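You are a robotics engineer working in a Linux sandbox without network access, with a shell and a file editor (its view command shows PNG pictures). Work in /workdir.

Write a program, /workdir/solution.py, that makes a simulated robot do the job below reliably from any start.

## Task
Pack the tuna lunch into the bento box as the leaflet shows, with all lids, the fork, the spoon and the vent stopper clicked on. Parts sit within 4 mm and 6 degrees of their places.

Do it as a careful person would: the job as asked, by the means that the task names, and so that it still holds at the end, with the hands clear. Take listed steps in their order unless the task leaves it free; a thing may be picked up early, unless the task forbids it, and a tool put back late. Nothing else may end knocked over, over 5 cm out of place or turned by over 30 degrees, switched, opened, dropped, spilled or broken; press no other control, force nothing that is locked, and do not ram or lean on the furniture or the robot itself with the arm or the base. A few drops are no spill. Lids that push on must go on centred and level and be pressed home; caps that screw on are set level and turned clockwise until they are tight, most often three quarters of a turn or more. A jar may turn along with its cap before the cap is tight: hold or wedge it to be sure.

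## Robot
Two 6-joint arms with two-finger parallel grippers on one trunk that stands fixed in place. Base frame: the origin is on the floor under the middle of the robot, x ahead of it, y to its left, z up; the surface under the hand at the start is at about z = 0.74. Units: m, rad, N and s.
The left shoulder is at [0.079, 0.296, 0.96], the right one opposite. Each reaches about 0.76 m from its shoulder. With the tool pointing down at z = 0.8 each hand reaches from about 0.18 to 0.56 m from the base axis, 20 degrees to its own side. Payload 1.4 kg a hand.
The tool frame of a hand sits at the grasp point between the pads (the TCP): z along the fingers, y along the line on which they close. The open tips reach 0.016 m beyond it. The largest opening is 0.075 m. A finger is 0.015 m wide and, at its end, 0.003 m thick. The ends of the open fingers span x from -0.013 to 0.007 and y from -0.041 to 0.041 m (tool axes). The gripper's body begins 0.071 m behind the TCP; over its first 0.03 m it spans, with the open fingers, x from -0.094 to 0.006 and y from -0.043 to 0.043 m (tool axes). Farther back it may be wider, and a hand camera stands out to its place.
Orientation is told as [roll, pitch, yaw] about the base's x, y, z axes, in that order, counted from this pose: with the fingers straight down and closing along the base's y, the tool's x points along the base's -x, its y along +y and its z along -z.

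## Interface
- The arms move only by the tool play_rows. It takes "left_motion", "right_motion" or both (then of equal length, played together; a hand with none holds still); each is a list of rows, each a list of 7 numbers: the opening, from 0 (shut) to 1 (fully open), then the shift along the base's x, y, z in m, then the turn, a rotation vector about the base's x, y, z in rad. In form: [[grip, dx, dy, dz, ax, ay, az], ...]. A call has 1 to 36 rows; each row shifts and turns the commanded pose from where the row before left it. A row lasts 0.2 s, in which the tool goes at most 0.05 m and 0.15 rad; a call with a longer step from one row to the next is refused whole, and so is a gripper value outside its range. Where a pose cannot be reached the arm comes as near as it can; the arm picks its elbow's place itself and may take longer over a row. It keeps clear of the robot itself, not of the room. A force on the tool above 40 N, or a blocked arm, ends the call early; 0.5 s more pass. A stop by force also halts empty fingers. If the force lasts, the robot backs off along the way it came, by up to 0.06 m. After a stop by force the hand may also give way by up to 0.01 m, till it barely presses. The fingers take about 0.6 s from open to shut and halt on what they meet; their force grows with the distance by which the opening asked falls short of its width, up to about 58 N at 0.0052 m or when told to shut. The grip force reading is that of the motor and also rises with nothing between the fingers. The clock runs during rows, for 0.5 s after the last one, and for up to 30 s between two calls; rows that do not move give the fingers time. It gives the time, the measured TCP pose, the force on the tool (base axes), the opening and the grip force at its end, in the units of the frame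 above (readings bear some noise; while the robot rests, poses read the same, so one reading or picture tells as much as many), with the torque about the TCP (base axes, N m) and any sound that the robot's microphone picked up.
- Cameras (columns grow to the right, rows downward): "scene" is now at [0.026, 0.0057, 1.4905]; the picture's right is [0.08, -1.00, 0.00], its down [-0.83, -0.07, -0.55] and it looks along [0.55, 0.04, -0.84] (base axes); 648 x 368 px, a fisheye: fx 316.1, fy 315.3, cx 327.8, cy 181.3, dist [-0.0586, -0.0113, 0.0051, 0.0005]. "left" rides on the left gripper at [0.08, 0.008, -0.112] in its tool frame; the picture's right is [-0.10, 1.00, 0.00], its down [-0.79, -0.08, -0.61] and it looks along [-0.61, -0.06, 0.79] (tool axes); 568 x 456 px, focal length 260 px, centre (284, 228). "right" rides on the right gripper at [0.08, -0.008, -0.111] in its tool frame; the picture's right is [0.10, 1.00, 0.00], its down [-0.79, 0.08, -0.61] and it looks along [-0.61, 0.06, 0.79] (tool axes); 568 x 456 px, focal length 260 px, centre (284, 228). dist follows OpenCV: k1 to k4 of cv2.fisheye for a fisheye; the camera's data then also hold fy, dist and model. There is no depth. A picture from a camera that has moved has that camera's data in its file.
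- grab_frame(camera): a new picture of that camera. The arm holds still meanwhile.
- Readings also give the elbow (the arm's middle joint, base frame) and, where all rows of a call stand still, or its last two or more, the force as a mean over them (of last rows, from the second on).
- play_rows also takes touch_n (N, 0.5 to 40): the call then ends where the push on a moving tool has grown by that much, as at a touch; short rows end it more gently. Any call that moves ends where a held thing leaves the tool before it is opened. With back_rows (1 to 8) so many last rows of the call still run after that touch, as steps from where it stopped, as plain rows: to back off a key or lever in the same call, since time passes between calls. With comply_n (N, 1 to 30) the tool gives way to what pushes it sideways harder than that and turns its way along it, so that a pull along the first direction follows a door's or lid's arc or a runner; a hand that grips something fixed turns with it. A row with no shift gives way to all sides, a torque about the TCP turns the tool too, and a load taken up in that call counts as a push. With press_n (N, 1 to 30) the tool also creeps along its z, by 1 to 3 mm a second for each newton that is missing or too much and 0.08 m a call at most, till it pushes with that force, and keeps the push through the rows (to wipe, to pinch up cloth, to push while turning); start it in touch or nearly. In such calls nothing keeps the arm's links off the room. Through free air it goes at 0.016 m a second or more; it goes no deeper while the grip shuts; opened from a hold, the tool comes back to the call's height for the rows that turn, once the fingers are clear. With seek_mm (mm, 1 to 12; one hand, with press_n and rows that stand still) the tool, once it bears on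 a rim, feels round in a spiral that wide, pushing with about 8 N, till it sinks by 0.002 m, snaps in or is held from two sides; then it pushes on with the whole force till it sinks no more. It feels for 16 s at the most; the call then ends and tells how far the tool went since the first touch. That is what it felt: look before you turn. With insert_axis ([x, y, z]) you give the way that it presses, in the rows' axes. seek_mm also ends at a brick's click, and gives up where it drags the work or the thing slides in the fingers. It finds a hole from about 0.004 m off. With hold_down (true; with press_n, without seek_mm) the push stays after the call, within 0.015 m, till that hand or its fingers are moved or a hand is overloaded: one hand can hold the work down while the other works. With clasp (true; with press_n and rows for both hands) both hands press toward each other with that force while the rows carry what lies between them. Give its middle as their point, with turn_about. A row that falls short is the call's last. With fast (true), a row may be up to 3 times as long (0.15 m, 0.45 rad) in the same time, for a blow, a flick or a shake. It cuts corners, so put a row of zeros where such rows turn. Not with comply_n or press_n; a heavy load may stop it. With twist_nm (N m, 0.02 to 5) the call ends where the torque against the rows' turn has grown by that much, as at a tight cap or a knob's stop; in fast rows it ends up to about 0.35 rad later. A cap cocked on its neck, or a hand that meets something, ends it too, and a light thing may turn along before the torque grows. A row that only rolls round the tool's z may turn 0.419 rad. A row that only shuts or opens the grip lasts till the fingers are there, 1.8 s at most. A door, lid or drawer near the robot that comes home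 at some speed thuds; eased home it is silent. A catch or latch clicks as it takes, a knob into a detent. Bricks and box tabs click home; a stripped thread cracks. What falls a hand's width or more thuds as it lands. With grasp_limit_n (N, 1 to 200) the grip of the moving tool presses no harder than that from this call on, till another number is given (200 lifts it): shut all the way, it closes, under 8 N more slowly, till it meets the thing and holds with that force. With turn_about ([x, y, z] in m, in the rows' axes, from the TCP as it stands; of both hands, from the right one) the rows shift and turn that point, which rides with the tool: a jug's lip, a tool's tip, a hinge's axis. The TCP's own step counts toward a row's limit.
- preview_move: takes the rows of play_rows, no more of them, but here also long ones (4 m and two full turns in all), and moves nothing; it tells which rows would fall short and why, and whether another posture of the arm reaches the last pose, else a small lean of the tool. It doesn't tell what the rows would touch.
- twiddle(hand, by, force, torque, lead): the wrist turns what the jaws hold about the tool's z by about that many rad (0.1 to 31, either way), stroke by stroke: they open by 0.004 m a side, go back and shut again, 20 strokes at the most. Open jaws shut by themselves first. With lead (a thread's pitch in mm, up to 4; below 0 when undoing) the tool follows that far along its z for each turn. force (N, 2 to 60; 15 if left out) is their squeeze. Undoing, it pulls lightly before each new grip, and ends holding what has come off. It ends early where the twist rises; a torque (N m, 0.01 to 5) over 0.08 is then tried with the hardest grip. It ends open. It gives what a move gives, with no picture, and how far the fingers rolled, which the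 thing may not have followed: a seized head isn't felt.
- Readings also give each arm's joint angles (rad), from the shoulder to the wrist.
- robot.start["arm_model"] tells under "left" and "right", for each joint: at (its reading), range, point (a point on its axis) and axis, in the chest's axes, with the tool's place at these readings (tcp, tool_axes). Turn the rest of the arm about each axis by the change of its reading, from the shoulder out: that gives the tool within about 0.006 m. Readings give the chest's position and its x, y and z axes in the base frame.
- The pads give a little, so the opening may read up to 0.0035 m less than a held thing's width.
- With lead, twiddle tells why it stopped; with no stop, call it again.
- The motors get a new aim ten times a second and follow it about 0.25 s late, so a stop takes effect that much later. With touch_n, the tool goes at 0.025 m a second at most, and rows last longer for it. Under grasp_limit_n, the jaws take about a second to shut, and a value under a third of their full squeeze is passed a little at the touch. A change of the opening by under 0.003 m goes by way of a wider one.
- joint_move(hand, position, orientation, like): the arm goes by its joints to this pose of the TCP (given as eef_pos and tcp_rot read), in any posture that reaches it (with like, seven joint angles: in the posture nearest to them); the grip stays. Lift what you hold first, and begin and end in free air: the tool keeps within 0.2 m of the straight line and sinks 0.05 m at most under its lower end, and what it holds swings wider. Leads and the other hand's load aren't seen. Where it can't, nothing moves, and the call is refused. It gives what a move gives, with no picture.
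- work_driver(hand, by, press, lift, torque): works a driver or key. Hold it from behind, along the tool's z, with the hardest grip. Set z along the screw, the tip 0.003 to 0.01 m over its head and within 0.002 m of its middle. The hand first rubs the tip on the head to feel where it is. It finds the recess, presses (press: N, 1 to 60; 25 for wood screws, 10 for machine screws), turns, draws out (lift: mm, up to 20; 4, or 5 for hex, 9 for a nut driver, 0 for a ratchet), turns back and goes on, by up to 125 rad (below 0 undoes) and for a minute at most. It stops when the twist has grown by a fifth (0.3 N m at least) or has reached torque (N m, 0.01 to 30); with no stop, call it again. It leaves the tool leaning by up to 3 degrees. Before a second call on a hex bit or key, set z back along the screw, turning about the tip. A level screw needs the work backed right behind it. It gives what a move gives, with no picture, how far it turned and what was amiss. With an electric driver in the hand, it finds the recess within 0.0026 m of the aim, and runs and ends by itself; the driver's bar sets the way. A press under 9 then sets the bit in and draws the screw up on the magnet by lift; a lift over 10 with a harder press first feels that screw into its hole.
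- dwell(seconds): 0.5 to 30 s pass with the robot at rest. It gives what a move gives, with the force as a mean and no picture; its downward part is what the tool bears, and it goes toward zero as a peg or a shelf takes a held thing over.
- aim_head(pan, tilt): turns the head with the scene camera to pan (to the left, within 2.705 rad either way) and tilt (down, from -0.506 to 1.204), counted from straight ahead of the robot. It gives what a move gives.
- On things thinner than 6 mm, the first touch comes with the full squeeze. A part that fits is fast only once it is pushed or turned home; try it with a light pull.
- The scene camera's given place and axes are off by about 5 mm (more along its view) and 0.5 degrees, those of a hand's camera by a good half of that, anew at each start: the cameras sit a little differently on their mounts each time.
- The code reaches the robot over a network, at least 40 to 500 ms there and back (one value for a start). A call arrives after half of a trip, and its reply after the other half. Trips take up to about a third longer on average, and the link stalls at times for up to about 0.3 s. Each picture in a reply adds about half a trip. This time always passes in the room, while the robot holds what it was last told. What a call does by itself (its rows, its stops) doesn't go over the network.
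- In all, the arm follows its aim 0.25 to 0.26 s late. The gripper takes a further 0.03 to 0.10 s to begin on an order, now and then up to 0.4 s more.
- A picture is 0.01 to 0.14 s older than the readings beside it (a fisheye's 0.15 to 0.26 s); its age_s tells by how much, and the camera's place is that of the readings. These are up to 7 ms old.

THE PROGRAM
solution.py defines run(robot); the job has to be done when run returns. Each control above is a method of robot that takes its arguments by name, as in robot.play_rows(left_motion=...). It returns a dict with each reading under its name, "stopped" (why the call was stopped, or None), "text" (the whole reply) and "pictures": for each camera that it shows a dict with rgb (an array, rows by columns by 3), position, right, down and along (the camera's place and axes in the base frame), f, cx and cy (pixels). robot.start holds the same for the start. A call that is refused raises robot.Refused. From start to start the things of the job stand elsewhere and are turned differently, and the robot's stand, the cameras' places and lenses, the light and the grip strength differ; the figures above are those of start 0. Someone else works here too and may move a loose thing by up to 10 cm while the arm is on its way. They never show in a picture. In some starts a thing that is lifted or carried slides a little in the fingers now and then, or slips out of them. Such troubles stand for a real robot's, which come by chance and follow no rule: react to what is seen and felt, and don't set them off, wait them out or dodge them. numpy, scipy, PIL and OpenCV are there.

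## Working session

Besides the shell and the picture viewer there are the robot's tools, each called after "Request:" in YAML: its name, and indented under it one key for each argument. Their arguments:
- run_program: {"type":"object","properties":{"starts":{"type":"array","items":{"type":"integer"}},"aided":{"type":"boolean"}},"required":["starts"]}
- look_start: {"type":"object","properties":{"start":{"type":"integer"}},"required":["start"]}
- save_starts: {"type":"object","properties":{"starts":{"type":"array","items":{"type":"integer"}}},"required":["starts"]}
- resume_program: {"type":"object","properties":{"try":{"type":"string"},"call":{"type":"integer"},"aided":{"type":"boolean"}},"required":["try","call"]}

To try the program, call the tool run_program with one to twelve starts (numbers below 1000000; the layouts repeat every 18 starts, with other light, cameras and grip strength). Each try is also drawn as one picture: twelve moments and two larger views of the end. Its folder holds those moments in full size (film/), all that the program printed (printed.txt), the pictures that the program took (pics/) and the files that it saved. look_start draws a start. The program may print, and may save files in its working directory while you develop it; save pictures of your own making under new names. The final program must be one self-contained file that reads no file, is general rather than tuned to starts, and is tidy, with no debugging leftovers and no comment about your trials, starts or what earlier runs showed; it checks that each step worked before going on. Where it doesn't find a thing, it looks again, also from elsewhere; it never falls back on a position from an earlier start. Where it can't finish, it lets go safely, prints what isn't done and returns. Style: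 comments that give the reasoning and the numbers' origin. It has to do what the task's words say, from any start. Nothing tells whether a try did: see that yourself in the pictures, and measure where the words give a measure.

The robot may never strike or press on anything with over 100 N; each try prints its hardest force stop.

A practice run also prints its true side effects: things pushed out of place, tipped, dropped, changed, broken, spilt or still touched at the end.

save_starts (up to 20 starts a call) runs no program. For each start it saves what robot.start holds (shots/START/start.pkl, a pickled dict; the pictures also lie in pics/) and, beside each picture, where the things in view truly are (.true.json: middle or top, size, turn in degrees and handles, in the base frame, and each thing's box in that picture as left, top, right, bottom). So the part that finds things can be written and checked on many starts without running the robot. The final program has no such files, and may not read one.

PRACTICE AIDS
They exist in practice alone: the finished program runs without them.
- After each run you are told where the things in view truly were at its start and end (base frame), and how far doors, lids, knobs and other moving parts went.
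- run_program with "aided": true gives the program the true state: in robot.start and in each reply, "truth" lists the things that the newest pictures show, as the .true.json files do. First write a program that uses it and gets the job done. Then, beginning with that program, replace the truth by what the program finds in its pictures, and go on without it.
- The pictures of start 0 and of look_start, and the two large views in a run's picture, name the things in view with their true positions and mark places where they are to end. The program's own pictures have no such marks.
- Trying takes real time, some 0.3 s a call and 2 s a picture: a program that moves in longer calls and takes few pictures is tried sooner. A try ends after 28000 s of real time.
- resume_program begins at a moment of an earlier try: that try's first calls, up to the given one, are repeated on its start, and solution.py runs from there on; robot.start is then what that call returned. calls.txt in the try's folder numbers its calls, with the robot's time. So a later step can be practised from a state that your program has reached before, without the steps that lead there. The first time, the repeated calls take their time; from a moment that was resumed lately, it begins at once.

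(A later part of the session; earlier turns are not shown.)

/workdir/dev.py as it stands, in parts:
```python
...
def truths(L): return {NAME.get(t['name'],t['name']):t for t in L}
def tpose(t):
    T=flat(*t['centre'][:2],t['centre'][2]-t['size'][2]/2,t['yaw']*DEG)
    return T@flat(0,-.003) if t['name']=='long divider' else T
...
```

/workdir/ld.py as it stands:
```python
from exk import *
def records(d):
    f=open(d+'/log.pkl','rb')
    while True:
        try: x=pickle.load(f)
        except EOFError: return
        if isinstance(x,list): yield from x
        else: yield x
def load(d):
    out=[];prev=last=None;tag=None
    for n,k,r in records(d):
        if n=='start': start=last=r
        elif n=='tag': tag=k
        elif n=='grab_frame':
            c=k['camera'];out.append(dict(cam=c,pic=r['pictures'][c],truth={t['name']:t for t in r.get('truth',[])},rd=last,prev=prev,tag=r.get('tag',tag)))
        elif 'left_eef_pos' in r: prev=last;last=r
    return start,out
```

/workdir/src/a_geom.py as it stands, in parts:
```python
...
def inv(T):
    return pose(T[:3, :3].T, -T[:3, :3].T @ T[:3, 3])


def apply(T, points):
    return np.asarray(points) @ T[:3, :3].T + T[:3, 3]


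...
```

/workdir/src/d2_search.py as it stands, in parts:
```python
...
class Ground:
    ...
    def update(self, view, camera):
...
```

```bash
cd /workdir; cat src/f_grasp.py src/g_plan.py
```

```text
# ---------------------------------------------------------------- the gripper's bulk, and the ways to hold each part

WIDEST = 75 * MM
# A finger, in mm of the tool frame: z, how far it flares toward -x there, and its thickness.
FINGER = ((16, -6, 3.1), (0, -18, 5.6), (-20, -36, 10.9), (-35, -62, 17), (-42, -94, 20), (-60, -94, 20))
# Body, motor, camera bracket and camera as ranges of x, y and z.
BULK = (((-94, 6), (-43, 43), (-101, -57)), ((-74, -14), (-30, 30), (-200, -101)),
        ((-14, 70), (-16, 16), (-135, -105)), ((64, 92), (-21, 21), (-130, -96)))


class Gripper:
    """Convex pieces that enclose the gripper at an opening given in mm."""

    def __init__(self, gap):
        pieces = [[(x, side * (gap / 2 + y), z) for z, flare, thick in pair for x in (5.3, flare) for y in (0, thick)]
                  for side in (-1, 1) for pair in itertools.pairwise(FINGER)]
        pieces = np.array(pieces + [list(itertools.product(*ranges)) for ranges in BULK]) * MM
        self.planes = np.float32([np.unique(np.round(ConvexHull(p).equations, 6), axis=0)[:6] for p in pieces])
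        self.corners = np.unique(pieces.reshape(-1, 3), axis=0)
        self.hull = self.corners[ConvexHull(self.corners).vertices]
        shares = np.linspace(0, 1, 5)[:, None]
        self.points = np.unique(np.vstack([p[i] + shares * (p[i ^ bit] - p[i]) for p in pieces
                                           for i in range(8) for bit in (1, 2, 4)]).round(5), axis=0)

    def distance(self, points):
        """About how far points, given in the tool frame, lie from the gripper."""
        planes = self.planes.reshape(-1, 4)
        outside = np.float32(points) @ planes[:, :3].T + planes[:, 3]
        return outside.reshape(*outside.shape[:-1], len(self.planes), 6).max(-1).min(-1)

    def clearance(self, tool, things):
        """The least distance to any of these (shape, pose), counted up to 20 mm."""
        least, middle = 0.02, apply(tool, [0, 0, -0.07])
        for shape, T in things:
            if norm(apply(T, shape.middle) - middle) < shape.radius + 0.16:
                points = apply(inv(tool) @ T, shape.edges[:, :3])
                points = points[(points[:, 2] < 0.03) & (np.abs(points[:, 1]) < 0.075) & (np.abs(points[:, 0]) < 0.11)]
                least = min(least, self.distance(points).min(initial=1))
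                points = apply(inv(T) @ tool, self.points)
                points = points[((points > shape.low - 0.01) & (points < shape.high + 0.01)).all(1)]
                least = min(least, shape.distance(points).min() if len(points) else 1)
        return least


@functools.lru_cache(maxsize=64)
def _gripper(gap):
    return Gripper(gap)


def gripper(gap):
    return _gripper(round(min(gap, WIDEST) / MM))


def robot_clearance(points):
    """Distance from the robot's platform (its front at x = 0.167, its top at z = 0.89) and the arms' feet."""
    x, y, z = np.moveaxis(points, -1, 0)
    platform = np.maximum(np.maximum(x - 0.167, z - 0.893), np.abs(y) - 0.41)
    return np.minimum(platform, np.maximum(np.hypot(x - 0.079, np.abs(y) - 0.296) - 0.05, z - 1.0))


# For each part: its width between the fingers; places along it to take it by; heights of the
# fingertips above its bottom, the firmest first (all in mm); and the squeeze in N.
Hold = collections.namedtuple("Hold", "width places tips force")
HOLDS = {"long divider": Hold(3, (0, -35, 55, -70, 85, -105, 110), (28, 37), 50),
         "short divider": Hold(3, (0, -20, 20, -36, 36), (28, 38), 50),
         "ice pack": Hold(54, (0, -12, 12), (4, 7.5), 30),
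         "tub": Hold(54, (0, -12, 12), (12, 19), 25),
         "tub lid": Hold(58.8, (0, -12, 12), (2, 3.5), 40),
         **{pot: Hold(39.4, (0,), (19, 25), 25) for pot in POTS},
         **{pot + " lid": Hold(45.5, (0,), (2, 3.5), 40) for pot in POTS},
         "crackers": Hold(50, (0,), (22, 30), 20),
         "lid": Hold(13.6, (0, -15, 15), (15, 22), 50),
         "spoon": Hold(12, (-21, -12, -30), (0, 1.5), 45),
         "fork": Hold(12, (-21, -12, -30), (0, 1.5), 45),
         "stopper": Hold(15.6, (0,), (7, 9), 35)}
PAD = np.array([0, 0, 12 * MM])  # the middle of the fingertips' pads


def grasps(name):
    """Tool poses in the part's frame, closing along its y, and what speaks against each of them.

    Of grasps that the part's symmetry turns into each other only one is listed.
    """
    hold, poses, costs = HOLDS[name], [], []
    fingers = gripper(hold.width * MM + 2 * MM)
    tips = fingers.corners[fingers.corners[:, 2] >= 0]
    leans = range(-30, 91, 15) if name in DIVIDERS else range(-30, 71, 10)
    for yaw in (0, np.pi) if turns_of(name) == 1 or name in DIVIDERS else (0,):
        for place, (k, tip), lean in itertools.product(hold.places, enumerate(hold.tips), leans):
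            T = hand_pose((place * MM, 0, 0), yaw, lean * DEG) @ flat(*-PAD)
            T = shifted(T, UP * (tip * MM - apply(T, tips)[:, 2].min()))
            if fingers.clearance(T, [(SHAPES[name], np.eye(4))]) > 0.2 * MM:
                poses.append(T)
                costs.append(0.3 * k + abs(place - hold.places[0]) / (150 if name in DIVIDERS else 50)
                             + 0.6 * (lean * DEG) ** 2 + 0.1 * abs(lean * DEG))
    if len(stances(name)) > 1:
        # To be stood up again, a thing that has fallen over is taken across its axis from any side.
        for lean, back in itertools.product([*range(-180, -30, 10), *range(80, 180, 10)], (0, 2.5 * MM)):
            poses.append(hand_pose((0, 0, (hold.tips[0] + 3.5) * MM), 0, lean * DEG) @ flat(*-PAD - UP * back))
            costs.append(0.8 + 100 * back)
    return np.array(poses), np.array(costs)


@functools.lru_cache(maxsize=2)
def shared_holds(name):
    """For each two grasps of a divider, 0 if both hands fit on it at once and infinity if not."""
    poses, hand = grasps(name)[0], gripper(20 * MM)
    points = hand.points[hand.points[:, 1] >= 0]  # both hands are symmetric about the plate
    gaps = np.array([hand.distance(points @ (inv(T) @ poses)[:, :3, :3].transpose(0, 2, 1)
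                                   + (inv(T) @ poses)[:, None, :3, 3]).min(1) for T in poses])
    gaps = np.minimum(gaps, gaps.T)
    return np.float32(np.where(gaps > 0.015, np.clip(1 - gaps / 0.05, 0, 1), np.inf))


# ---------------------------------------------------------------- planning the way of one part to its seat

FROM, SEAT, PUT_DOWN, HAND_OVER = range(4)
Leg = collections.namedtuple("Leg", "hand grasp kind pose opening short")


class Route:
    """Finds the best grasps to take a part to its seat.

    One hand often can't do it alone, as the wrist's roll and the reach are limited. The part is
    then put down on a bare spot and taken anew; dividers, which can't stand, change hands in the
    air. Reach is worked out for all stops at once, collisions only for ways that look best.
    """

    STOPOVER = 1.6  # the cost of one more grasp; a lean of 45 degrees costs about 0.45

    def __init__(self, belief, ground, name, shunned=()):
        self.belief, self.ground, self.name, self.shunned = belief, ground, name, shunned
        self.shape, self.width, self.seat = SHAPES[name], HOLDS[name].width * MM, SEATS[name]
        self.things = [(SHAPES[n], belief.pose(n)) for n in belief.parent if n != name]
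        self.now = belief.pose(name)
        self.holder = belief.parent[name] if belief.parent[name] in HANDS else None
        self.grasps, self.doubts = grasps(name)
        if self.holder:
            self.grasps = np.r_[self.grasps, [inv(self.now) @ belief.pose(self.holder)]]
            self.doubts = np.r_[self.doubts, 0]
        self.spins = [flat(yaw=2 * np.pi * k / self.seat.turns) for k in range(self.seat.turns)]

    def find(self):
        """The legs of the best way: from the pick (unless it is held) to the seat. None if there is none."""
        goal = self.belief.pose(self.seat.base) @ self.seat.pose
        stops = [(FROM, [(self.now @ spin, 0.0) for spin in self.spins]), (SEAT, [(goal @ s, 0.0) for s in self.spins])]
        cost, legs = self._best(stops)
        if cost > self.STOPOVER + 0.6:
            stops += self._stopovers()
            cost, legs = self._best(stops)
        if legs is None and not self.holder:
            stops[0] = (FROM, self._askew())
            cost, legs = self._best(stops)
        self.cost = cost
        return legs

    def _askew(self):
        """At the edge of the reach the fingers may come in turned; the part falls into line as they shut."""
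        about = apply(self.now, self.shape.middle)
        axis = self.now[:3, 0 if self.name in DIVIDERS else 2]
        return [(twist(np.r_[0, 0, 0, axis * angle * DEG], about) @ self.now @ spin, abs(angle) / 10)
                for angle in range(-30, 31, 5) for spin in self.spins]

    def _stopovers(self):
        yaws, name = np.arange(24) * np.pi / 12, self.name
        if name in DIVIDERS:
            return [(HAND_OVER, [(flat(x, y, TABLE + 0.16, yaw), 0.0)])
                    for x in (0.3, 0.38, 0.46) for y in (-0.08, 0.0, 0.08) for yaw in yaws]
        if name == "lid":  # it is too large for the table, but lies well across the box's rim
            box = self.belief.pose("box")
            return [(PUT_DOWN, [(box @ flat(0, 0, SHAPES["box"].high[2], yaw), 0.2 * abs(np.cos(yaw)))])
                    for yaw in yaws if abs(np.sin(yaw)) > 0.4]
        ways = [[(stance(name), 0.0)]]
        if tilt_of(self.now) > 50 * DEG and len(stances(name)) > 1:
            # Let go with a small lean, it falls upright. Only the stopper may be laid on its side.
            lean = (12 if name == "stopper" else 25) * DEG
            ways[0] += [(stance(name, s * lean * k / 2), 0.3 * k) for s in (-1, 1) for k in (1, 2)]
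            if name == "stopper":
                ways += [[(stance(name, np.pi / 2 + a * DEG), abs(a) / 20) for a in (-10, 0, 10)]] * 24
        free, stops = self.ground.free_spots(self.things), []
        outline = self.shape.solids[0].edges[::3, :3] if len(self.shape.solids) == 1 else self.shape.corners
        for spot in self._spots(free):
            for k, way in enumerate(ways):
                for yaw in yaws[:24 // self.seat.turns] if k == 0 else yaws[k - 1:k]:
                    T = flat(*spot, yaw)
                    room = self.ground.at(free, apply(T, np.vstack([outline, outline / 2]))).min()
                    if room > 0.005:
                        spins = self.spins if k == 0 else self.spins[:1]
                        stops.append((PUT_DOWN, [(T @ spin @ lie, cost + 0.5 * np.exp(-room / 0.012))
                                                 for spin in spins for lie, cost in way]))
        return stops

    def _spots(self, free):
        """The roomiest point of each 45 mm square, nearest first to where the part has to pass."""
        spots, size = [], 15
        for i, j in itertools.product(range(30, 150, size), range(130, 470, size)):
            cell = np.unravel_index(np.argmax(np.minimum(free[i:i + size, j:j + size], 0.08)), (size, size))
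            if free[i + cell[0], j + cell[1]] > self.width / 2 + 0.005:
                spot = self.ground.points[i + cell[0], j + cell[1]]
                spots.append(np.r_[spot[:2], self.ground.height(spot)])
        side = 0.0 if self.name not in ("spoon", "fork", "stopper") else 0.2
        return sorted(spots, key=lambda p: norm((p[:2] - [0.3, side]) * [0.7, 1]))[:8 if self.name == "stopper" else 30]

    def _reach_costs(self, hand, poses, kinds):
        """Costs (grasps x poses) from the joints' room and the tilt, infinite where it plainly can't be done."""
        tools = poses[None] @ self.grasps[:, None]
        costs = np.full(tools.shape[:2], np.inf, np.float32)
        k = np.nonzero(tools[..., 2, 2] < 0.1)
        for lift in (0.0, 1.0):
            raised = tools[k]
            raised[:, 2, 3] += lift * np.array([0.03, self.seat.entry + 0.015, 0.02, 0.0])[kinds[k[1]]]
            room = self.belief.reach(hand, raised)[1]
            costs[k] = np.where(room > 0.03, np.maximum(0.7 * np.exp(-room / 0.1), costs[k] if lift else 0), np.inf)
            k = tuple(index[room > 0.03] for index in k)
        tools = tools[k]
        hull = gripper(self.width + 0.008).hull @ tools[:, :3, :3].transpose(0, 2, 1) + tools[:, None, :3, 3]
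        near = robot_clearance(hull).min(1)
        costs[k] += np.where((hull[..., 2].min(1) > TABLE - 0.003) & (near > 0.004),
                             np.clip(1 - near / 0.03, 0, 1) + 0.3 * np.abs(tools[:, 2, 1]), np.inf)
        for other, tool, cost in self.shunned:  # tries that went wrong
            if other == hand:
                costs[k] += cost * (np.abs(tools - tool)[:, :3, :3].max((1, 2)) < 0.45) * (
                    norm((tools - tool)[:, :3, 3]) < 0.03)
        return costs

    def _collision_cost(self, hand, grasp, T, kind):
        """What the surroundings add to a stop's cost; how wide the fingers may open; how far above it to let go."""
        tool = T @ self.grasps[grasp]
        if kind == HAND_OVER:
            return 0.0, self.width + 0.017, 0
        reading = self.belief.reading_for(hand, tool)
        hull = gripper(self.width + 0.008).points
        if self.belief.kinematics[hand].angles(reading)[1] < 0.02 or robot_clearance(apply(reading, hull)).min() < 0.002:
            return np.inf, 0, 0
        itself = [(self.shape, self.now if kind == FROM else T)]
        # Where the hand has no room, a part may be let go when it is half way down its guides.
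        lifts = np.array([0, 0.25, 0.5]) * self.seat.entry if kind == SEAT and self.seat.entry > 0.02 else (0,)
        best = np.inf, 0, 0
        for lift, margin in itertools.product(lifts, (2.5 * MM, 1.5 * MM) if kind == SEAT else (9 * MM, 6 * MM, 4 * MM)):
            opening, raised = min(self.width + 2 * margin, WIDEST), shifted(tool, UP * lift)
            hand_shape = gripper(opening)
            corners = apply(raised, hand_shape.corners)
            above = corners[:, 2] - self.ground.height(corners)
            tips = hand_shape.corners[:, 2] > 0.01
            if kind != SEAT:
                # Where the part itself lies, the map may not know the height.
                above = np.minimum(above, corners[:, 2] - apply(T, self.shape.corners)[:, 2].min() + 0.002 + tips * 0.002)
            gap = min(hand_shape.clearance(raised, self.things), (above + tips * 0.006).min(), above.min() * 8 + 0.004)
            own = hand_shape.clearance(tool, itself) if kind == FROM else margin
            if gap > 0.5 * MM and own > 1.5 * MM:
                cost = np.clip(1 - gap / 0.008, 0, 1) ** 2 + 40 * lift + np.clip(
                    1 - min(own, margin) / (2.5 * MM if kind == SEAT else 8 * MM), 0, 1)
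                best = min(best, (cost, opening, lift))
                if gap > 0.005:
                    break
        return best

    def _best(self, stops):
        kinds = np.array([kind for kind, _ in stops])
        first = np.cumsum([0] + [len(variants) for _, variants in stops])
        poses = np.array([T for _, variants in stops for T, _ in variants])
        extra = np.float32([cost for _, variants in stops for _, cost in variants])
        costs = np.array([self._reach_costs(hand, poses, np.repeat(kinds, np.diff(first))) for hand in HANDS])
        costs += extra + np.float32(self.doubts)[:, None] / 2
        if self.holder:
            costs[:, :, :first[1]] = np.inf
            costs[1 - HANDS.index(self.holder), -1] = np.inf
        best = np.minimum.reduceat(costs, first[:-1], axis=2)
        pairs, openings = self._pairs() if HAND_OVER in kinds else None, {}
        for _ in range(600):
            cost, path = self._cheapest(best, kinds, pairs)
            if path is None:
                break
            path = [(h, g, n, first[n] + np.argmin(costs[h, g, first[n]:first[n + 1]])) for h, g, n in path]
            if all(step in openings for step in path):
                return cost, [Leg(HANDS[h], self.grasps[g], kinds[n], poses[m], *openings[h, g, n, m])
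                              for h, g, n, m in path]
            for h, g, n, m in set(path) - set(openings):
                more, *openings[h, g, n, m] = self._collision_cost(HANDS[h], g, poses[m], kinds[n])
                costs[h, g, m] += more
                best[h, g, n] = costs[h, g, first[n]:first[n + 1]].min()
        return np.inf, None

    def _pairs(self):
        pairs = shared_holds(self.name)
        if not self.holder:
            return pairs
        like = np.argmin(norm((self.grasps[:-1] - self.grasps[-1])[:, :3].reshape(-1, 12) * ([1, 1, 1, 15] * 3)))
        pairs = np.pad(pairs, (0, 1), constant_values=np.inf)
        pairs[-1, :-1] = pairs[like, :-1]
        return pairs

    def _cheapest(self, best, kinds, pairs):
        """Shortest path over (hand, grasp, stop). values[k]: the cost to finish with k more grasps."""
        values, onward = [best[:, :, SEAT]], []
        for _ in range(3 if len(kinds) > 2 else 0):
            taken = best[:, :-1 if self.holder else None, 2:] + values[-1][:, :-1 if self.holder else None, None]
            if pairs is None:
                rest = np.broadcast_to(taken.min((0, 1)), best[:, :, 2:].shape)
            else:
                rest = np.array([(pairs[:, live, None] + taken[1 - h, live]).min(1, initial=np.inf) for h in (0, 1)
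                                 for live in [np.flatnonzero(np.isfinite(taken[1 - h]).any(1))]])
            onward.append((taken, best[:, :, 2:] + rest + self.STOPOVER))
            values.append(onward[-1][1].min(2))
        begin = best[:, :, FROM].copy()
        if self.holder:
            begin[HANDS.index(self.holder), -1] = 0
        totals = np.array(values) + begin
        if np.isinf(totals.min()):
            return np.inf, None
        level, h, g = np.unravel_index(np.argmin(totals), totals.shape)
        path = [] if self.holder else [(h, g, FROM)]
        for taken, given in onward[:level][::-1]:
            n = np.argmin(given[h, g])
            path.append((h, g, n + 2))
            if pairs is None:
                h, g = np.unravel_index(np.argmin(taken[:, :, n]), taken.shape[:2])
            else:
                h, g = 1 - h, np.argmin(pairs[g, :taken.shape[1]] + taken[1 - h, :, n])
            path.append((h, g, n + 2))
        return totals.min(), path + [(h, g, SEAT)]
```

```bash
cd /workdir; cat src/h_arm.py src/c_kin.py; cat build.py
```

```text
# ---------------------------------------------------------------- moving one arm

class Trouble(Exception):
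    """A step didn't go as planned, and is tried again."""


class Slipped(Trouble):
    """The part in hand has fallen."""


class Arm:
    """Leads one hand along true poses, making up for the soft joints' sag and friction."""

    FRICTION = np.array([0.11, 0.26, 0.2, 0.22, 0.18, 0.13]) * DEG  # most of the lag by which a joint trails
    STIFFNESS = np.array([75, 75, 75, 10, 10, 10])  # N m per rad, from pressing on the table
    TOUCH = 4.0  # N; in free air the upward force reads within 3 N of zero
    # Out of the scene camera's sight of the table; the right hand keeps away from the wall.
    PARKED = {"left": hand_pose((0.12, 0.58, 0.98), 1.35), "right": hand_pose((0.21, -0.41, 1.0), -0.75)}

    def __init__(self, robot, belief, hand):
        self.robot, self.belief, self.hand = robot, belief, hand
        self.kinematics = belief.kinematics[hand]
        self.command = tool_reading(robot.start, hand)
        self.bias, self.way = np.zeros(6), np.zeros(6)
        self.gap = self.opening = min(robot.start[hand + "_finger_gap"], WIDEST)
        self.held, self.held_gap, self.parked, self.clicks, self.force = None, 0.0, False, 0, np.zeros(3)

    def tool(self):
        return self.belief.tool(self.hand)

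    def _note(self, reply):
        for hand in HANDS:
            self.belief.note_reading(hand, tool_reading(reply, hand))
        self.gap, self.force = reply[self.hand + "_finger_gap"], np.array(reply[self.hand + "_contact_force"])
        self.clicks += len(re.findall(r"heard:.*(snap|click)", reply["text"]))
        trace_reply(self, reply)

    def _play(self, commands, rest=2, stride=0.045, **options):
        """Send commanded poses as rows, with some still rows at the end. Gives the reason of a stop."""
        self.parked, commands = False, [*commands, *commands[-1:] * rest]
        while commands:
            rows = []
            while commands and len(rows) < 36:
                step = difference(commands[0], self.command)
                count = int(max(norm(step[:3]) / stride, norm(step[3:]) / 0.14)) + 1
                rows.append([self.opening / WIDEST, *map(float, step / count)])
                self.command = commands.pop(0) if count == 1 else moved(self.command, step / count)
            reply = self.robot.play_rows(**{self.hand + "_motion": rows}, **options)
            self._note(reply)
            if reply["stopped"] or "out of reach" in reply["text"]:
                self._regain_command(reply)
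            if self.held and ("left the tool" in (reply["stopped"] or "")
                              or self.gap < self.held_gap - min(0.004, 0.6 * self.held_gap)):
                raise Slipped("it slipped out of the fingers")
            if reply["stopped"]:
                return reply["stopped"]
        return None

    def _regain_command(self, reply):
        """After a stop the robot's commanded pose is unknown; a move by the joints to where the arm is sets it."""
        arm = self.kinematics
        self.command = arm.chain(np.clip(self.belief.q[self.hand] + self.bias, arm.low + 0.01, arm.high - 0.01))[0]
        try:
            self._note(self.robot.joint_move(
                hand=self.hand, position=self.command[:3, 3].tolist(), like=list(reply[self.hand + "_joint angles"]),
                orientation=Rotation.from_matrix(self.command[:3, :3] @ FINGERS_DOWN).as_euler("xyz").tolist()))
        except self.robot.Refused as refusal:
            trace("REFUSED", str(refusal))
            self.command = tool_reading(reply, self.hand)

    def yielding(self, q, push):
        """How far the joints give under a downward push (N) of the fingertips."""
        reached, axes, points = self.kinematics.chain(q)
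        return -push * np.cross(axes, apply(reached, PAD) - points)[:, 2] / self.STIFFNESS

    def follow(self, tools, free=True, push=0.0, **options):
        """Go through true tool poses. In free air the error left at the end is learned as bias.

        A command straight below the hand would also shove sideways, as the joints yield unequally.
        So a push is made by leading each joint on by just as much as it yields.
        """
        arm, commands, q = self.kinematics, [], self.belief.q[self.hand]
        for T in tools:
            before, q = q, np.clip(arm.angles(self.belief.reading_for(self.hand, T))[0], arm.low + 0.01, arm.high - 0.01)
            self.way = np.clip(self.way + (q - before) / (0.2 * DEG), -1, 1)
            command = q + self.bias + self.FRICTION * self.way + self.yielding(q, push)
            commands.append(arm.chain(np.clip(command, arm.low + 0.005, arm.high - 0.005))[0])
        stopped = self._play(commands, **options)
        trace_move(self, q, free, push)
        if free and not stopped and self.force[2] < self.TOUCH:
            # Small errors are half scatter, so they are learned by half only.
            error = q - self.belief.q[self.hand]
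            self.bias = np.clip(self.bias + error * (0.5 + 0.4 * ramp(np.abs(error), 0.2 * DEG, 0.6 * DEG)), -0.1, 0.1)
        return stopped

    def line(self, T, step=0.015, start=None):
        start = self.tool() if start is None else start
        way = difference(T, start)
        count = int(max(norm(way[:3]) / step, norm(way[3:]) / (5 * step))) + 1
        return [moved(start, way * (k + 1) / count) for k in range(count)]

    def glide(self, T, **options):
        return self.follow(self.line(T, 0.012), **options)

    def nudge(self, T, **options):
        """A short, slow move."""
        return self.follow([T], **{"rest": 1, "stride": 0.005, **options})

    def aside(self, T, way=UP):
        """How far the hand is from the line through T along `way`."""
        miss = (self.tool() - T)[:3, 3]
        return norm(miss - way * (miss @ way))

    def creep(self, T, distances, way=UP, within=0.7 * MM):
        """Near T in short steps. Going one way only, the joints keep the same friction, so it is learned."""
        for distance in distances:
            self.nudge(shifted(T, way * distance))
        for _ in range(3):
            if self.aside(T, way) > within and self.force @ way < self.TOUCH:
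                self.nudge(shifted(T, way * distances[-1]))

    def feel(self, T, way=UP, near=1.2 * MM):
        """Go on to T where something may be in the way; gives how far the hand stays short of it.

        Friction alone can hold the hand back by 8 mm, so the command is led on until a force shows.
        """
        lead = 0.0
        while True:
            stopped = self.nudge(shifted(T, -way * lead), free=False)
            short = (self.tool() - T)[:3, 3] @ way
            if stopped or short < near or self.force @ way > self.TOUCH or lead + short > 0.016:
                return short
            lead += np.clip(short, 0.003, 0.005)

    def set_fingers(self, opening, force=None):
        self.opening = min(opening, WIDEST)
        self._play([self.command], 1, **({"grasp_limit_n": force} if force else {}))

    def bulk(self):
        """Points that enclose the hand and what it holds, in the tool frame."""
        points = gripper(self.gap).hull
        if self.held:
            points = np.vstack([points, apply(self.belief.nominal[self.held], SHAPES[self.held].corners)])
        return points

    def _within_reach(self, T):
        """Draw a pose toward the shoulder until the arm gets there."""
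        inward = unit(np.r_[self.kinematics.foot[:2] - T[:2, 3], 0])
        trials = np.array([shifted(T, inward * k * 0.004) for k in range(25)])
        return trials[np.argmax(self.belief.reach(self.hand, trials)[1] > 0.02)]

    def travel(self, T, floor, opening=None):
        """Rise till all that moves is above `floor`, swing round the shoulder, and come down to T."""
        arm, points = self.kinematics, self.bulk()
        self.opening = self.opening if opening is None else min(opening, WIDEST)

        def raised(P):
            P = shifted(P, UP * max(0, floor - apply(P, points)[:, 2].min()))
            for _ in range(12):
                P = shifted(P, [0.005, 0, 0.005]) if robot_clearance(apply(P, points)).min() < 0.008 else P
            return P

        start = self.tool()
        A, B = raised(start), raised(T)
        (qa, qb), wrists = self.belief.reach(self.hand, np.array([A, B]))[0], [apply(P, -arm.tcp) - arm.foot for P in (A, B)]
        # The turn about the vertical goes the way that keeps the roll joint within its range.
        change = B[:3, :3] @ A[:3, :3].T
        about = np.arctan2(change[1, 0] - change[0, 1], change[0, 0] + change[1, 1])
        about += 2 * np.pi * np.round(((qb - qa) @ [1, 0, 0, 0, 0, -1] - about) / (2 * np.pi))
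        tip = turn_vector(turn([0, 0, -about]) @ change)
        count = int(max(norm((B - A)[:3, 3]) / 0.03, abs(about) / 0.12, norm(tip) / 0.1, abs(qb[0] - qa[0]) / 0.08)) + 1
        path = self.line(A, 0.02) if norm((A - start)[:3, 3]) > 2 * MM else []
        for s in (np.arange(count) + 1) / count:
            R = turn([0, 0, s * about]) @ turn(s * tip) @ A[:3, :3]
            azimuth, out = qa[0] + s * (qb[0] - qa[0]), (1 - s) * norm(wrists[0][:2]) + s * norm(wrists[1][:2])
            p = arm.foot + out * np.array([np.cos(azimuth), np.sin(azimuth), 0]) + R @ arm.tcp
            path.append(raised(pose(R, (p[0], p[1], (1 - s) * A[2, 3] + s * B[2, 3]))))
        path += self.line(T, 0.015, B)
        stopped = self.follow([self._within_reach(P) for P in path[:-1]] + [T], rest=3)
        if stopped:
            raise Trouble("the arm stopped on its way: " + stopped)

# ---------------------------------------------------------------- arm kinematics

class Kinematics:
    """Closed-form model of one arm, with its lengths and ranges taken from robot.start.

    Angles: azimuth, then shoulder, elbow and wrist pitch in that vertical plane, the wrist's
    swing out of the plane, and the roll about the tool's z.
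    """

    def __init__(self, start, hand):
        model = start["arm_model"][hand]
        used = [0, 1, 3, 4, 5, 6]  # the third entry is a stand-in without any range
        points = np.array(model["point"])[used] + start["chest position"]
        axes, at = np.array(model["axis"])[used], np.array(model["at"])[used]
        tool = np.array(model["tool_axes"])
        wrist = points[5] + axes[5] * ((points[4] - points[5]) @ axes[5])
        self.foot = np.r_[points[0, :2], points[1, 2]]
        self.offset = norm(points[1] - self.foot)
        self.upper, self.fore, self.link = norm(np.diff([*points[1:4], wrist], axis=0))
        self.tcp = tool @ (np.array(model["tcp"]) + start["chest position"] - wrist)
        forearm = points[3] - points[2]
        crank = np.arctan2(norm(forearm[:2]), forearm[2]) - at[1] - at[2]
        zero = np.array([0, 0, crank, -crank, -np.pi / 2, 0])
        self.low, self.high = np.array(model["range"])[used].T + zero
        self.low[0], self.high[0] = -2.0, 2.0  # nothing of the job lies behind the robot

    def chain(self, q):
        """Tool pose, and axis and a point of each joint."""
        out, side = np.array([np.cos(q[0]), np.sin(q[0]), 0]), np.array([-np.sin(q[0]), np.cos(q[0]), 0])
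        links = [np.sin(a) * out + np.cos(a) * UP for a in np.cumsum(q[1:4])]
        points = np.cumsum([self.foot, self.offset * out, self.upper * links[0],
                            self.fore * links[1], self.link * links[2], np.zeros(3)], axis=0)
        across = np.cross(side, links[2])
        z = np.cos(q[4]) * links[2] + np.sin(q[4]) * side
        x = np.cos(q[5]) * across + np.sin(q[5]) * np.cross(z, across)
        R = np.array([x, np.cross(z, x), z]).T
        return pose(R, points[5] + R @ self.tcp), np.array([UP, side, side, side, -across, z]), points

    def angles(self, T, offsets=0.0):
        """Joint angles (less offsets) for tool poses (..., 4, 4), and how far inside all limits they are."""
        x, z = T[..., :3, 0], T[..., :3, 2]
        wrist = T[..., :3, 3] - T[..., :3, :3] @ self.tcp - self.foot
        azimuth = np.arctan2(wrist[..., 1], wrist[..., 0])
        c, s = np.cos(azimuth), np.sin(azimuth)
        side = np.stack([-s, c, 0 * c], -1)
        pitch = np.arctan2(c * z[..., 0] + s * z[..., 1], z[..., 2]) % (2 * np.pi)
        across = np.stack([c * np.cos(pitch), s * np.cos(pitch), -np.sin(pitch)], -1)
        roll = np.arctan2((x * np.cross(z, across)).sum(-1), (x * across).sum(-1))
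        out = norm(wrist[..., :2]) - self.offset - self.link * np.sin(pitch)
        up = wrist[..., 2] - self.link * np.cos(pitch)
        bend = (out ** 2 + up ** 2 - self.upper ** 2 - self.fore ** 2) / (2 * self.upper * self.fore)
        elbow = np.arccos(np.clip(bend, -1, 1))
        shoulder = np.arctan2(out, up) - np.arctan2(self.fore * np.sin(elbow), self.upper + self.fore * np.cos(elbow))
        swing = np.arcsin(np.clip((z * side).sum(-1), -1, 1))
        q = np.stack([azimuth, shoulder, elbow, pitch - shoulder - elbow, swing, roll], -1) - offsets
        room = np.minimum(q - self.low, self.high - q)
        # An almost straight elbow bends a lot for very little reach, so its room is counted by reach.
        room[..., 2] = np.minimum(room[..., 2], 3 * (np.cos(max(self.low[2], 0)) - bend))
        return q, room.min(-1)

"""build.py [dev [resume=path] [stop=name]] | final"""
import sys,glob,re
src=''.join(open(f).read() for f in sorted(glob.glob('/workdir/src/[a-y]*.py')))
o=dict(a.split('=',1) for a in sys.argv[2:])
if sys.argv[1]=='dev': src+='\nRESUME=%r;STOP=%r\n'%(o.get('resume') and '/workdir/'+o['resume'],o.get('stop'))+open('/workdir/devtail.py').read()
else: src=open('/workdir/src/z_head.txt').read()+re.sub(r'(?m)^ *trace\w*\(.*\n','',src)
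compile(src,'solution.py','exec');open('/workdir/solution.py','w').write(src)
```

```bash
cd /workdir; cat devtail.py; cat dev.py | head -90; cat sm.py tr.sh looks.py t53.py
```

```text
# ================= development only =================
import pickle,time,os,traceback,resource
_T=open('trace.txt','w');_L=open('log.pkl','wb');_S=dict(calls=0,t0=time.time(),time=0,truth={},pic=0)
np.set_printoptions(linewidth=250,suppress=True,precision=1)
def _f(a):
    if isinstance(a,np.ndarray) and a.shape==(4,4): return '<%s %s>'%(a[:3,3]*1000,np.degrees(Rotation.from_matrix(a[:3,:3]).as_euler('xyz')))
    if isinstance(a,(float,np.floating)): return '%.3f'%a
    if isinstance(a,np.ndarray) and a.shape==(3,) and 0.7<a[2]<1.2 and abs(a[0])<1: return str(np.round(a*1000).astype(int))
    if isinstance(a,(list,tuple)): return '('+' '.join(map(_f,a))+')'
    return str(a)
def trace(*a): print('%d'%_S['calls'],*map(_f,a),file=_T,flush=True)
SHOW=np.array([1e3,1e3,1e3,57.3,57.3,57.3])
_NAME={'bento box':'box','tuna salad tub':'tub','salad tub lid':'tub lid','cracker pack':'crackers','bento lid':'lid','lunch fork':'fork','lunch spoon':'spoon','vent stopper':'stopper'}
def trace_truth(name):
    t=_S['truth']
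    if name in t and 'box' in t:
        b=t['box'];T=inv(flat(*b['centre'][:2],TABLE,b['yaw']*DEG))
        trace('truth',name,apply(T,t[name]['centre'])*1000,'yaw %.1f'%(wrap((t[name]['yaw']-b['yaw'])*DEG)/DEG),{k:v for k,v in t[name].items() if k not in('name','centre','yaw','size','box','call')},'age',_S['calls']-t[name]['call'],'box',b['centre'],b['yaw'])
def trace_move(arm,q,free,push): pickle.dump(('move',dict(call=_S['calls'],hand=arm.hand,q=q,got=arm.belief.q[arm.hand],cmd=arm.kinematics.angles(arm.command)[0],way=arm.way,free=free,push=push,bias=arm.bias,held=arm.held),{}),_L)
def trace_reply(arm,r):
    x=[l for l in r['text'].split('\n') if l and not l.startswith(('left_','right_','chest','head','time','left joints allow','right joints allow','truth','stops so far'))]
    if x: trace('reply',arm.hand,' / '.join(x)[:150].replace('the force on the tool changed by as much as was asked; the commanded pose now lies on the row\'s line, as far along as the tool got','touch'))
def trace_look(eyes,view,hand,wanted,seen):
    B=eyes.belief;C=inv(B.pose((hand,'camera')))
    pickle.dump(('look',dict(call=_S['calls'],pic=_S['pic'],hand=hand,wanted=wanted,seen=seen,tint=eyes.tints[hand],gap=eyes.arms[hand].gap,tool=C@B.pose(hand),camera=inv(C),W={n:C@B.pose(n) for n in B.parent}),{}),_L);_L.flush()
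    trace('look',hand,'pic',_S['pic'],wanted,'MISSING' if set(wanted)-seen else '')
_BK=('x','P','slots','parent','nominal','q','way','mount','q_seen','head');_AK=('command','bias','way','gap','opening','held','held_gap','parked','clicks')
def trace_checkpoint(job,name):
    trace('=====',name,'sim %.0f real %.0f cpu %.0f'%(_S['time'],time.time()-_S['t0'],time.process_time()))
    e=job.eyes;pickle.dump(dict(B={k:getattr(job.belief,k) for k in _BK},A={h:{k:getattr(a,k) for k in _AK} for h,a in job.arms.items()},E=(e.tints,e.sure,dict(e.wrong),np.packbits(e.ground.board),np.packbits(e.ground.bare)),done=job.done,clicked=job.clicked,calls=_S['calls'],start=_S['start'],pic=_S['pic']),open('ck_%d.pkl'%_S['calls'],'wb'))
class _Rec:
    def __init__(s,r): s.r=r;s.start=r.start;s.Refused=r.Refused
    def __getattr__(s,n):
        f=getattr(s.r,n)
        def g(**k):
            r=f(**k);_S['calls']+=1;_S['time']=r.get('time_s',_S['time']);_S['pic']+=n=='grab_frame';pickle.dump((n,k,r),_L)
            for t in r.get('truth') or []: _S['truth'][_NAME.get(t['name'],t['name'])]=dict(t,call=_S['calls'])
            return r
        return g
def run(robot):
    robot=_Rec(robot)
    if RESUME:
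        c=pickle.load(open(RESUME,'rb'));robot.start=c['start'];_S.update(calls=c['calls'],pic=c['pic'])
    _S['start']=robot.start;pickle.dump(('start',{},robot.start),_L);job=Job(robot)
    if RESUME:
        B=job.belief;B.__dict__.update(c['B']);B.shape.update({n:SHAPES[n] for n in B.nominal})
        for h,a in c['A'].items(): job.arms[h].__dict__.update(a)
        e=job.eyes;e.tints,e.sure,w,b,b2=c['E'];e.wrong.update(w);e.ground.board,e.ground.bare=[np.unpackbits(x)[:250*560].reshape(250,560)>0 for x in(b,b2)];job.done=c['done'];job.clicked=c.get('clicked',set())
    if STOP:
        for n in list(SEATS)[list(SEATS).index(STOP)+1:]: job.done.append(n)
    global print;print=lambda *a,**k:__builtins__['print'](*a,**k) if k and isinstance(__builtins__,dict) else __import__('builtins').print(*a,**k) if k else None
    try: job.run()
    except Exception: trace(traceback.format_exc());print(traceback.format_exc()[-300:],flush=True)
    trace('END','sim %.0f real %.0f cpu %.0f'%(_S['time'],time.time()-_S['t0'],time.process_time()),'MB',resource.getrusage(0).ru_maxrss//1024);_L.flush()
import glob,pickle,time,sys
def source(pat='[a-y]*.py'): return ''.join(open(f).read() for f in sorted(glob.glob('/workdir/src/'+pat)))
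exec(compile(source(),'src','exec'))
from ld import records
np.set_printoptions(linewidth=200,suppress=True,precision=2)
def draw(view,items,others=(),scale=2,crop=None):
    im=cv2.resize(np.clip(view.image,0,255).astype(np.uint8),None,fx=scale,fy=scale,interpolation=cv2.INTER_CUBIC)
    for i,(m,T) in enumerate(items):
        e=visible_edges(view,m,T,[*others,*items[:i],*items[i+1:]])
        for u,c in zip(e['pixel'],e['contrast']): cv2.circle(im,tuple(np.round(((u+.5)*scale-.5)*16).astype(int)),12,(255,0,255) if c else (255,255,0),-1,cv2.LINE_AA,4)
    if crop is not None: crop=[int(max(c,0)*scale) for c in crop];im=im[crop[1]:crop[3],crop[0]:crop[2]]
    return im
def around(view,m,T,others=(),size=300,more=()):
    uv=view.project(apply(T,m.corners));lo,hi=np.maximum(uv.min(0),0),np.minimum(uv.max(0),[view.width,view.height]);c=(lo+hi)/2;w=max((hi-lo).max()/2+8,20)
    sc=int(np.clip(np.ceil(size/2/w),1,8));im=draw(view,[(m,T),*more],others,sc,(*(c-w),*(c+w)))
    if im.size==0: return np.zeros((size,size,3),np.uint8)
    f=size/max(im.shape[:2]);return cv2.resize(im,None,fx=f,fy=f,interpolation=cv2.INTER_AREA)
def label(im,t): im=np.ascontiguousarray(im);cv2.putText(im,str(t),(2,12),0,0.45,(0,0,0),3);cv2.putText(im,str(t),(2,12),0,0.45,(255,255,255),1);return im
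def show(ims,out='/workdir/v/a.png',cols=1):
    if not isinstance(ims,list): ims=[ims]
    h=max(i.shape[0] for i in ims);w=max(i.shape[1] for i in ims);W=np.zeros((h*((len(ims)+cols-1)//cols),w*cols,3),np.uint8)
    for k,i in enumerate(ims): W[k//cols*h:k//cols*h+i.shape[0],k%cols*w:k%cols*w+i.shape[1]]=i
    cv2.imwrite(out,W[...,::-1])
def optimise(mk,par,V,free,its=3,sig=(0.002,0.02),prior=1.0,zero_mean=False):
    """V: [view,T,others,(cov about the guess T0)]"""
    par=dict(par)
    for it in range(its):
        M=mk(par);Ms=[]
        for k in free:
            for d in (0.01,-0.01):
                m=mk({**par,k:par[k]+d})
                if len(m.edges)==len(M.edges): break
            Ms.append((m,d))
        A=np.eye(len(free))/prior**2;b=np.zeros(len(free));sc=[];rs=[]
        for e in V:
            v=e[0];cov=e[3] if len(e)>3 else spread(*sig);F=Fit(v,M,e[1],cov,e[2],tries=6)
            if F.score==0: continue
            T=F.T;S=F.edges;S['point']=edge_points(M,T,S['index'])['point'];S['pixel']=v.project(S['point']);J=edge_jacobian(v,S,apply(T,M.middle))
            x=difference(T@flat(*M.middle),e[1]@flat(*M.middle))
            if len(e)<4: e[1]=T;x*=0
            K=np.stack([((v.project(edge_points(m,T,S['index'])['point'])-S['pixel'])*S['normal']).sum(1)/d for m,d in Ms],1);w=F.w*0.3;r=F.residual
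            H=(J.T*w)@J+np.linalg.inv(cov);C=(J.T*w)@K
            A+=(K.T*w)@K-C.T@np.linalg.solve(H,C);b+=(K.T*w)@r-C.T@np.linalg.solve(H,(J.T*w)@r-np.linalg.solve(cov,x));sc.append(F.score);rs.append(np.sqrt((w*r*r).sum()/w.sum()))
        x=np.linalg.solve(A,b)
        for k,d in zip(free,x): par[k]+=d*1.3
    print('n %d score %.3f rms %.3f'%(len(sc),np.mean(sc),np.mean(rs)),{k:round(float(par[k]),2) for k in free})
    return par
NAME={'bento box':'box','tuna salad tub':'tub','salad tub lid':'tub lid','cracker pack':'crackers','bento lid':'lid','lunch fork':'fork','lunch spoon':'spoon','vent stopper':'stopper'}
def truths(L): return {NAME.get(t['name'],t['name']):t for t in L}
def tpose(t):
    T=flat(*t['centre'][:2],t['centre'][2]-t['size'][2]/2,t['yaw']*DEG)
    return T@flat(0,-.003) if t['name']=='long divider' else T
def trace(*a): pass
SHOW=np.array([1e3,1e3,1e3,57.3,57.3,57.3]);trace_truth=trace_move=trace_reply=trace_look=trace_checkpoint=trace
def checkpoint(path):
    c=pickle.load(open(path,'rb'));B=Belief(c['start']);B.__dict__.update(c['B']);B.shape.update({n:SHAPES[n] for n in B.nominal});G=Ground()
    G.board,G.bare=[np.unpackbits(x)[:250*560].reshape(250,560)>0 for x in c['E'][3:5]];return B,G,c
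def fp(T): return '<%s %s>'%(np.round(T[:3,3]*1000),np.round(np.degrees(Rotation.from_matrix(T[:3,:3]).as_euler('xyz'))))
def groundmap(B,G):
    im=np.dstack([G.bare*120+G.board*100,G.bare*120+G.board*60,G.bare*120]).astype(np.uint8)
    for n in B.parent:
        cells=(apply(B.pose(n),SHAPES[n].corners)[:,1::-1]-G.CORNER[::-1])/G.CELL;cv2.polylines(im,[cv2.convexHull(np.int32(cells))],True,(0,255,0))
    return cv2.resize(im[::-1,::-1],None,fx=2,fy=2,interpolation=cv2.INTER_NEAREST)
import sys,glob,re
AB={'long divider':'LD','short divider':'SD','ice pack':'ice','tub':'tub','tub lid':'tubL','mayonnaise pot':'may','celery pot':'cel','onion pot':'oni','mayonnaise pot lid':'mayL','celery pot lid':'celL','onion pot lid':'oniL','crackers':'cra','lid':'LID','spoon':'spo','fork':'for','stopper':'stp'}
for d in sorted(sum([glob.glob('/workdir/runs/'+a+'*') for a in sys.argv[1:]],[])):
    try: L=open(d+'/trace.txt').read().split('\n')
    except FileNotFoundError: continue
    out=[];cur=None;end=''
    for l in L:
        m=re.match(r'(\d+) ===== (.*?) sim',l)
        if m and m[2] in AB: cur=dict(n=m[2],c=m[1],p=0,g=0,t=[],f='');out.append(cur)
        elif ' END ' in l: end=l
        elif 'Traceback' in l: end='CRASH';cur and cur['t'].append('CRASH')
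        elif cur:
            w=l.split(' ')[1] if ' ' in l else ''
            if w=='probe' and not(cur['n'].endswith('divider') and float(l.split()[2])>50): cur['p']+=1
            if w=='gap': cur['g']+=1
            if w=='TROUBLE': cur['t'].append(l.split(' ')[0]+':'+l.split(cur['n'],1)[-1].strip()[:24])
            if w=='FAILED': cur['f']='FAILED'
            if w=='REFUSED': cur['t'].append('refused')
    print(d.split('/')[-1],end,'last',out and AB[out[-1]['n']])
    s=' '.join('%s@%s%s%s%s%s'%(AB[c['n']],c['c'],' p%d'%c['p'] if c['p']>1 else '',' g%d'%c['g'] if c['g']>1 else '',' '+str(c['t'][:4]).replace("'",'') if c['t'] else '',' '+c['f'] if c['f'] else '')+';' for c in out if c['p']>1 or c['g']>1 or c['t'] or c['f'])
    if s: print('   ',s)
#!/bin/bash
# tr.sh RUN from to [all]
f=$(ls -d /workdir/runs/$1*|head -1)/trace.txt
if [ "$4" = all ]; then P='^$'; else P='^[0-9]+ (track|identify|again|search|calibrate|look .*\) $)'; fi
awk -v a=${2:-0} -v b=${3:-99999} '!($1+0>0) || ($1>=a && $1<=b)' $f | grep -Ev "$P" | sed -E 's/ +/ /g;s/\[ /[/g;s/ \]/]/g;s/\.0+ / /g;s/\. / /g;s/\.\]/]/g;s/.foot_top_z.: //;s/ age 0//' | cut -c1-${W:-150}
"""looks.py run pic... : overlay of believed poses"""
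from dev import *
d=glob.glob('runs/'+sys.argv[1]+'*')[0];want=[int(a) for a in sys.argv[2:] if a.isdigit()];ims=[];raw='raw' in sys.argv;sc=2 if 'big' in sys.argv else 1
for n,k,r in records(d):
    if n=='grab_frame': pic=r['pictures'][k['camera']]
    if n=='look' and k['pic'] in want:
        v=View(pic,k['tint']);it=[(SHAPES[m],T) for m,T in k['W'].items() if m in k['wanted']];ot=[(SHAPES[m],T) for m,T in k['W'].items() if m not in k['wanted']]+[(finger_shape(round(k['gap']*1000)),k['tool'])]
        ims.append(label(draw(v,[] if raw else it,ot,sc,(0,0,568,320)),'%d %s'%(k['pic'],k['wanted'])))
show(ims,cols=min(len(ims),3 if sc==1 else 1 if len(ims)<3 else 2))
from dev import *
import sys
B,G,c=checkpoint(sys.argv[1]);name=sys.argv[2]
print(fp(B.pose(name)),fp(B.pose(SEATS[name].base)))
R=Route(B,G,name);log=collections.Counter();cc=R._collision_cost
def f(hand,g,T,kind):
    r=cc(hand,g,T,kind);log[hand,int(kind),bool(np.isfinite(r[0]))]+=1;return r
R._collision_cost=f;t=time.time();L=R.find();print(R.cost,time.time()-t,dict(log))
for l in L or []: print(l.hand,l.kind,fp(l.pose),fp(l.pose@l.grasp@pose(FINGERS_DOWN)))
show(groundmap(B,G))
```

```bash
cd /workdir; export OMP_NUM_THREADS=1 OPENBLAS_NUM_THREADS=1; python sm.py 012; ls runs/012_start18/ck*; cat truths.py | head -20; python - <<'E'
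from dev import *
import json
for s in range(18):
    t={}
    for f in glob.glob('shots/%d/pics/*.true.json'%s):
        j=json.load(open(f));t.update(truths(j if isinstance(j,list) else j.get('things',[])))
    b=t['box'];print(s,np.round(np.array(b['centre'][:2])*1000),b['yaw'],'stp',t.get('stopper') and (np.round(np.array(t['stopper']['centre'])*1000),np.round(apply(inv(tpose(b)),t['stopper']['centre'])[:2]*1000)))
E
```

```text
012_start18 423 END sim 771 real 1063 cpu 64 MB 187 last mayL
    SD@50 p9; ice@157 g2; tub@203 g2; tubL@243 g2; may@308 [315:no way was found to take, 323:no way was found to take, 333:no way was found to take, 339:the arm stopped on its w] FAILED; oni@366 [378:it has slid in the finge]; mayL@391 ["405:what it goes on cant be", "411:what it goes on cant be", "417:what it goes on cant be", "423:what it goes on cant be"] FAILED;
012_start19 346 END sim 499 real 731 cpu 22 MB 180 last LD
    LD@17 p23 ["197:it wont go in", 261:it has slid in the finge, 312:it has slid in the finge, 346:it has slid in the finge] FAILED;
012_start21 618 END sim 914 real 1291 cpu 31 MB 179 last LD
    LD@17 p48 ["161:it wont go in", "316:it wont go in", "472:it wont go in", "618:it wont go in"] FAILED;
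012_start22 521 END sim 588 real 942 cpu 27 MB 179 last LD
    LD@17 p36 g2 ["28:the fingers didnt close", "190:it wont go in", "349:it wont go in", "521:it wont go in"] FAILED;
012_start25 451 END sim 730 real 1032 cpu 49 MB 183 last stp
    oni@209 ["215:it isnt where it seemed"];
012_start27 784 END sim 1471 real 1914 cpu 162 MB 184 last stp
    SD@52 p8 g2; ice@187 g2; tubL@259 g2; may@318 g2; cel@362 g2; mayL@426 p2; cra@520 g2 ["536:it or its seat cant be ", 540:it slipped out of the fi]; LID@573 g2 [587:it slipped out of the fi, 601:it has gone from its pla]; spo@643 p2; stp@692 [702:no way was found to take, 729:it is nowhere to be seen, 756:it is nowhere to be seen, 783:it is nowhere to be seen] FAILED;
012_start31 602 END sim 825 real 1193 cpu 29 MB 179 last LD
    LD@17 p44 ["170:it wont go in", 307:it has slid in the finge, 447:it has slid in the finge, "602:it wont go in"] FAILED;
012_start33 584 END sim 963 real 1332 cpu 62 MB 184 last stp
    mayL@268 g2; oniL@341 p3 g2; spo@455 g2; stp@515 ["521:it isnt where it seemed", 548:it is nowhere to be seen, "556:it isnt where it seemed", 583:it is nowhere to be seen] FAILED;
runs/012_start18/ck_157.pkl
runs/012_start18/ck_17.pkl
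runs/012_start18/ck_203.pkl
runs/012_start18/ck_243.pkl
runs/012_start18/ck_308.pkl
runs/012_start18/ck_339.pkl
runs/012_start18/ck_366.pkl
runs/012_start18/ck_391.pkl
runs/012_start18/ck_50.pkl
import json,sys,collections
D=collections.defaultdict(dict)
for s in range(18):
    for c in ('scene','left','right'):
        for t in json.load(open(f'shots/{s}/pics/000_{c}.true.json'))['things']:
            D[t['name']][s]=t
for n,d in D.items():
    print(n, next(iter(d.values()))['size'], {k for t in d.values() for k in t}-{'name','centre','size','yaw','tilt','foot_top_z','box'})
    print('  '+' | '.join(f"{s}: {t['centre'][0]:.2f},{t['centre'][1]:.2f},{t['centre'][2]:.3f} y{t['yaw']:.0f}"+(f" T{t['tilt']}" if t['tilt'] else '') for s,t in sorted(d.items())))
0 [296. 273.] 3.0 stp None
1 [505. 183.] -98.0 stp None
2 [532. 106.] -86.0 stp None
3 [431.  53.] -94.0 stp None
4 [331.  85.] -162.0 stp (array([585., 435., 748.]), array([-350., -254.]))
5 [413. 155.] 3.0 stp None
6 [302.  51.] -69.0 stp None
7 [312.  92.] -2.0 stp None
8 [439.  55.] 173.0 stp None
9 [475. 168.] -95.0 stp None
10 [344.  44.] -76.0 stp None
11 [413. 187.] 5.0 stp None
12 [332. 220.] 89.0 stp None
13 [376.   7.] -90.0 stp None
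14 [368. 141.] -176.0 stp None
15 [382.  43.] 90.0 stp None
16 [371. 226.] -92.0 stp None
17 [425. 150.] -90.0 stp None
```

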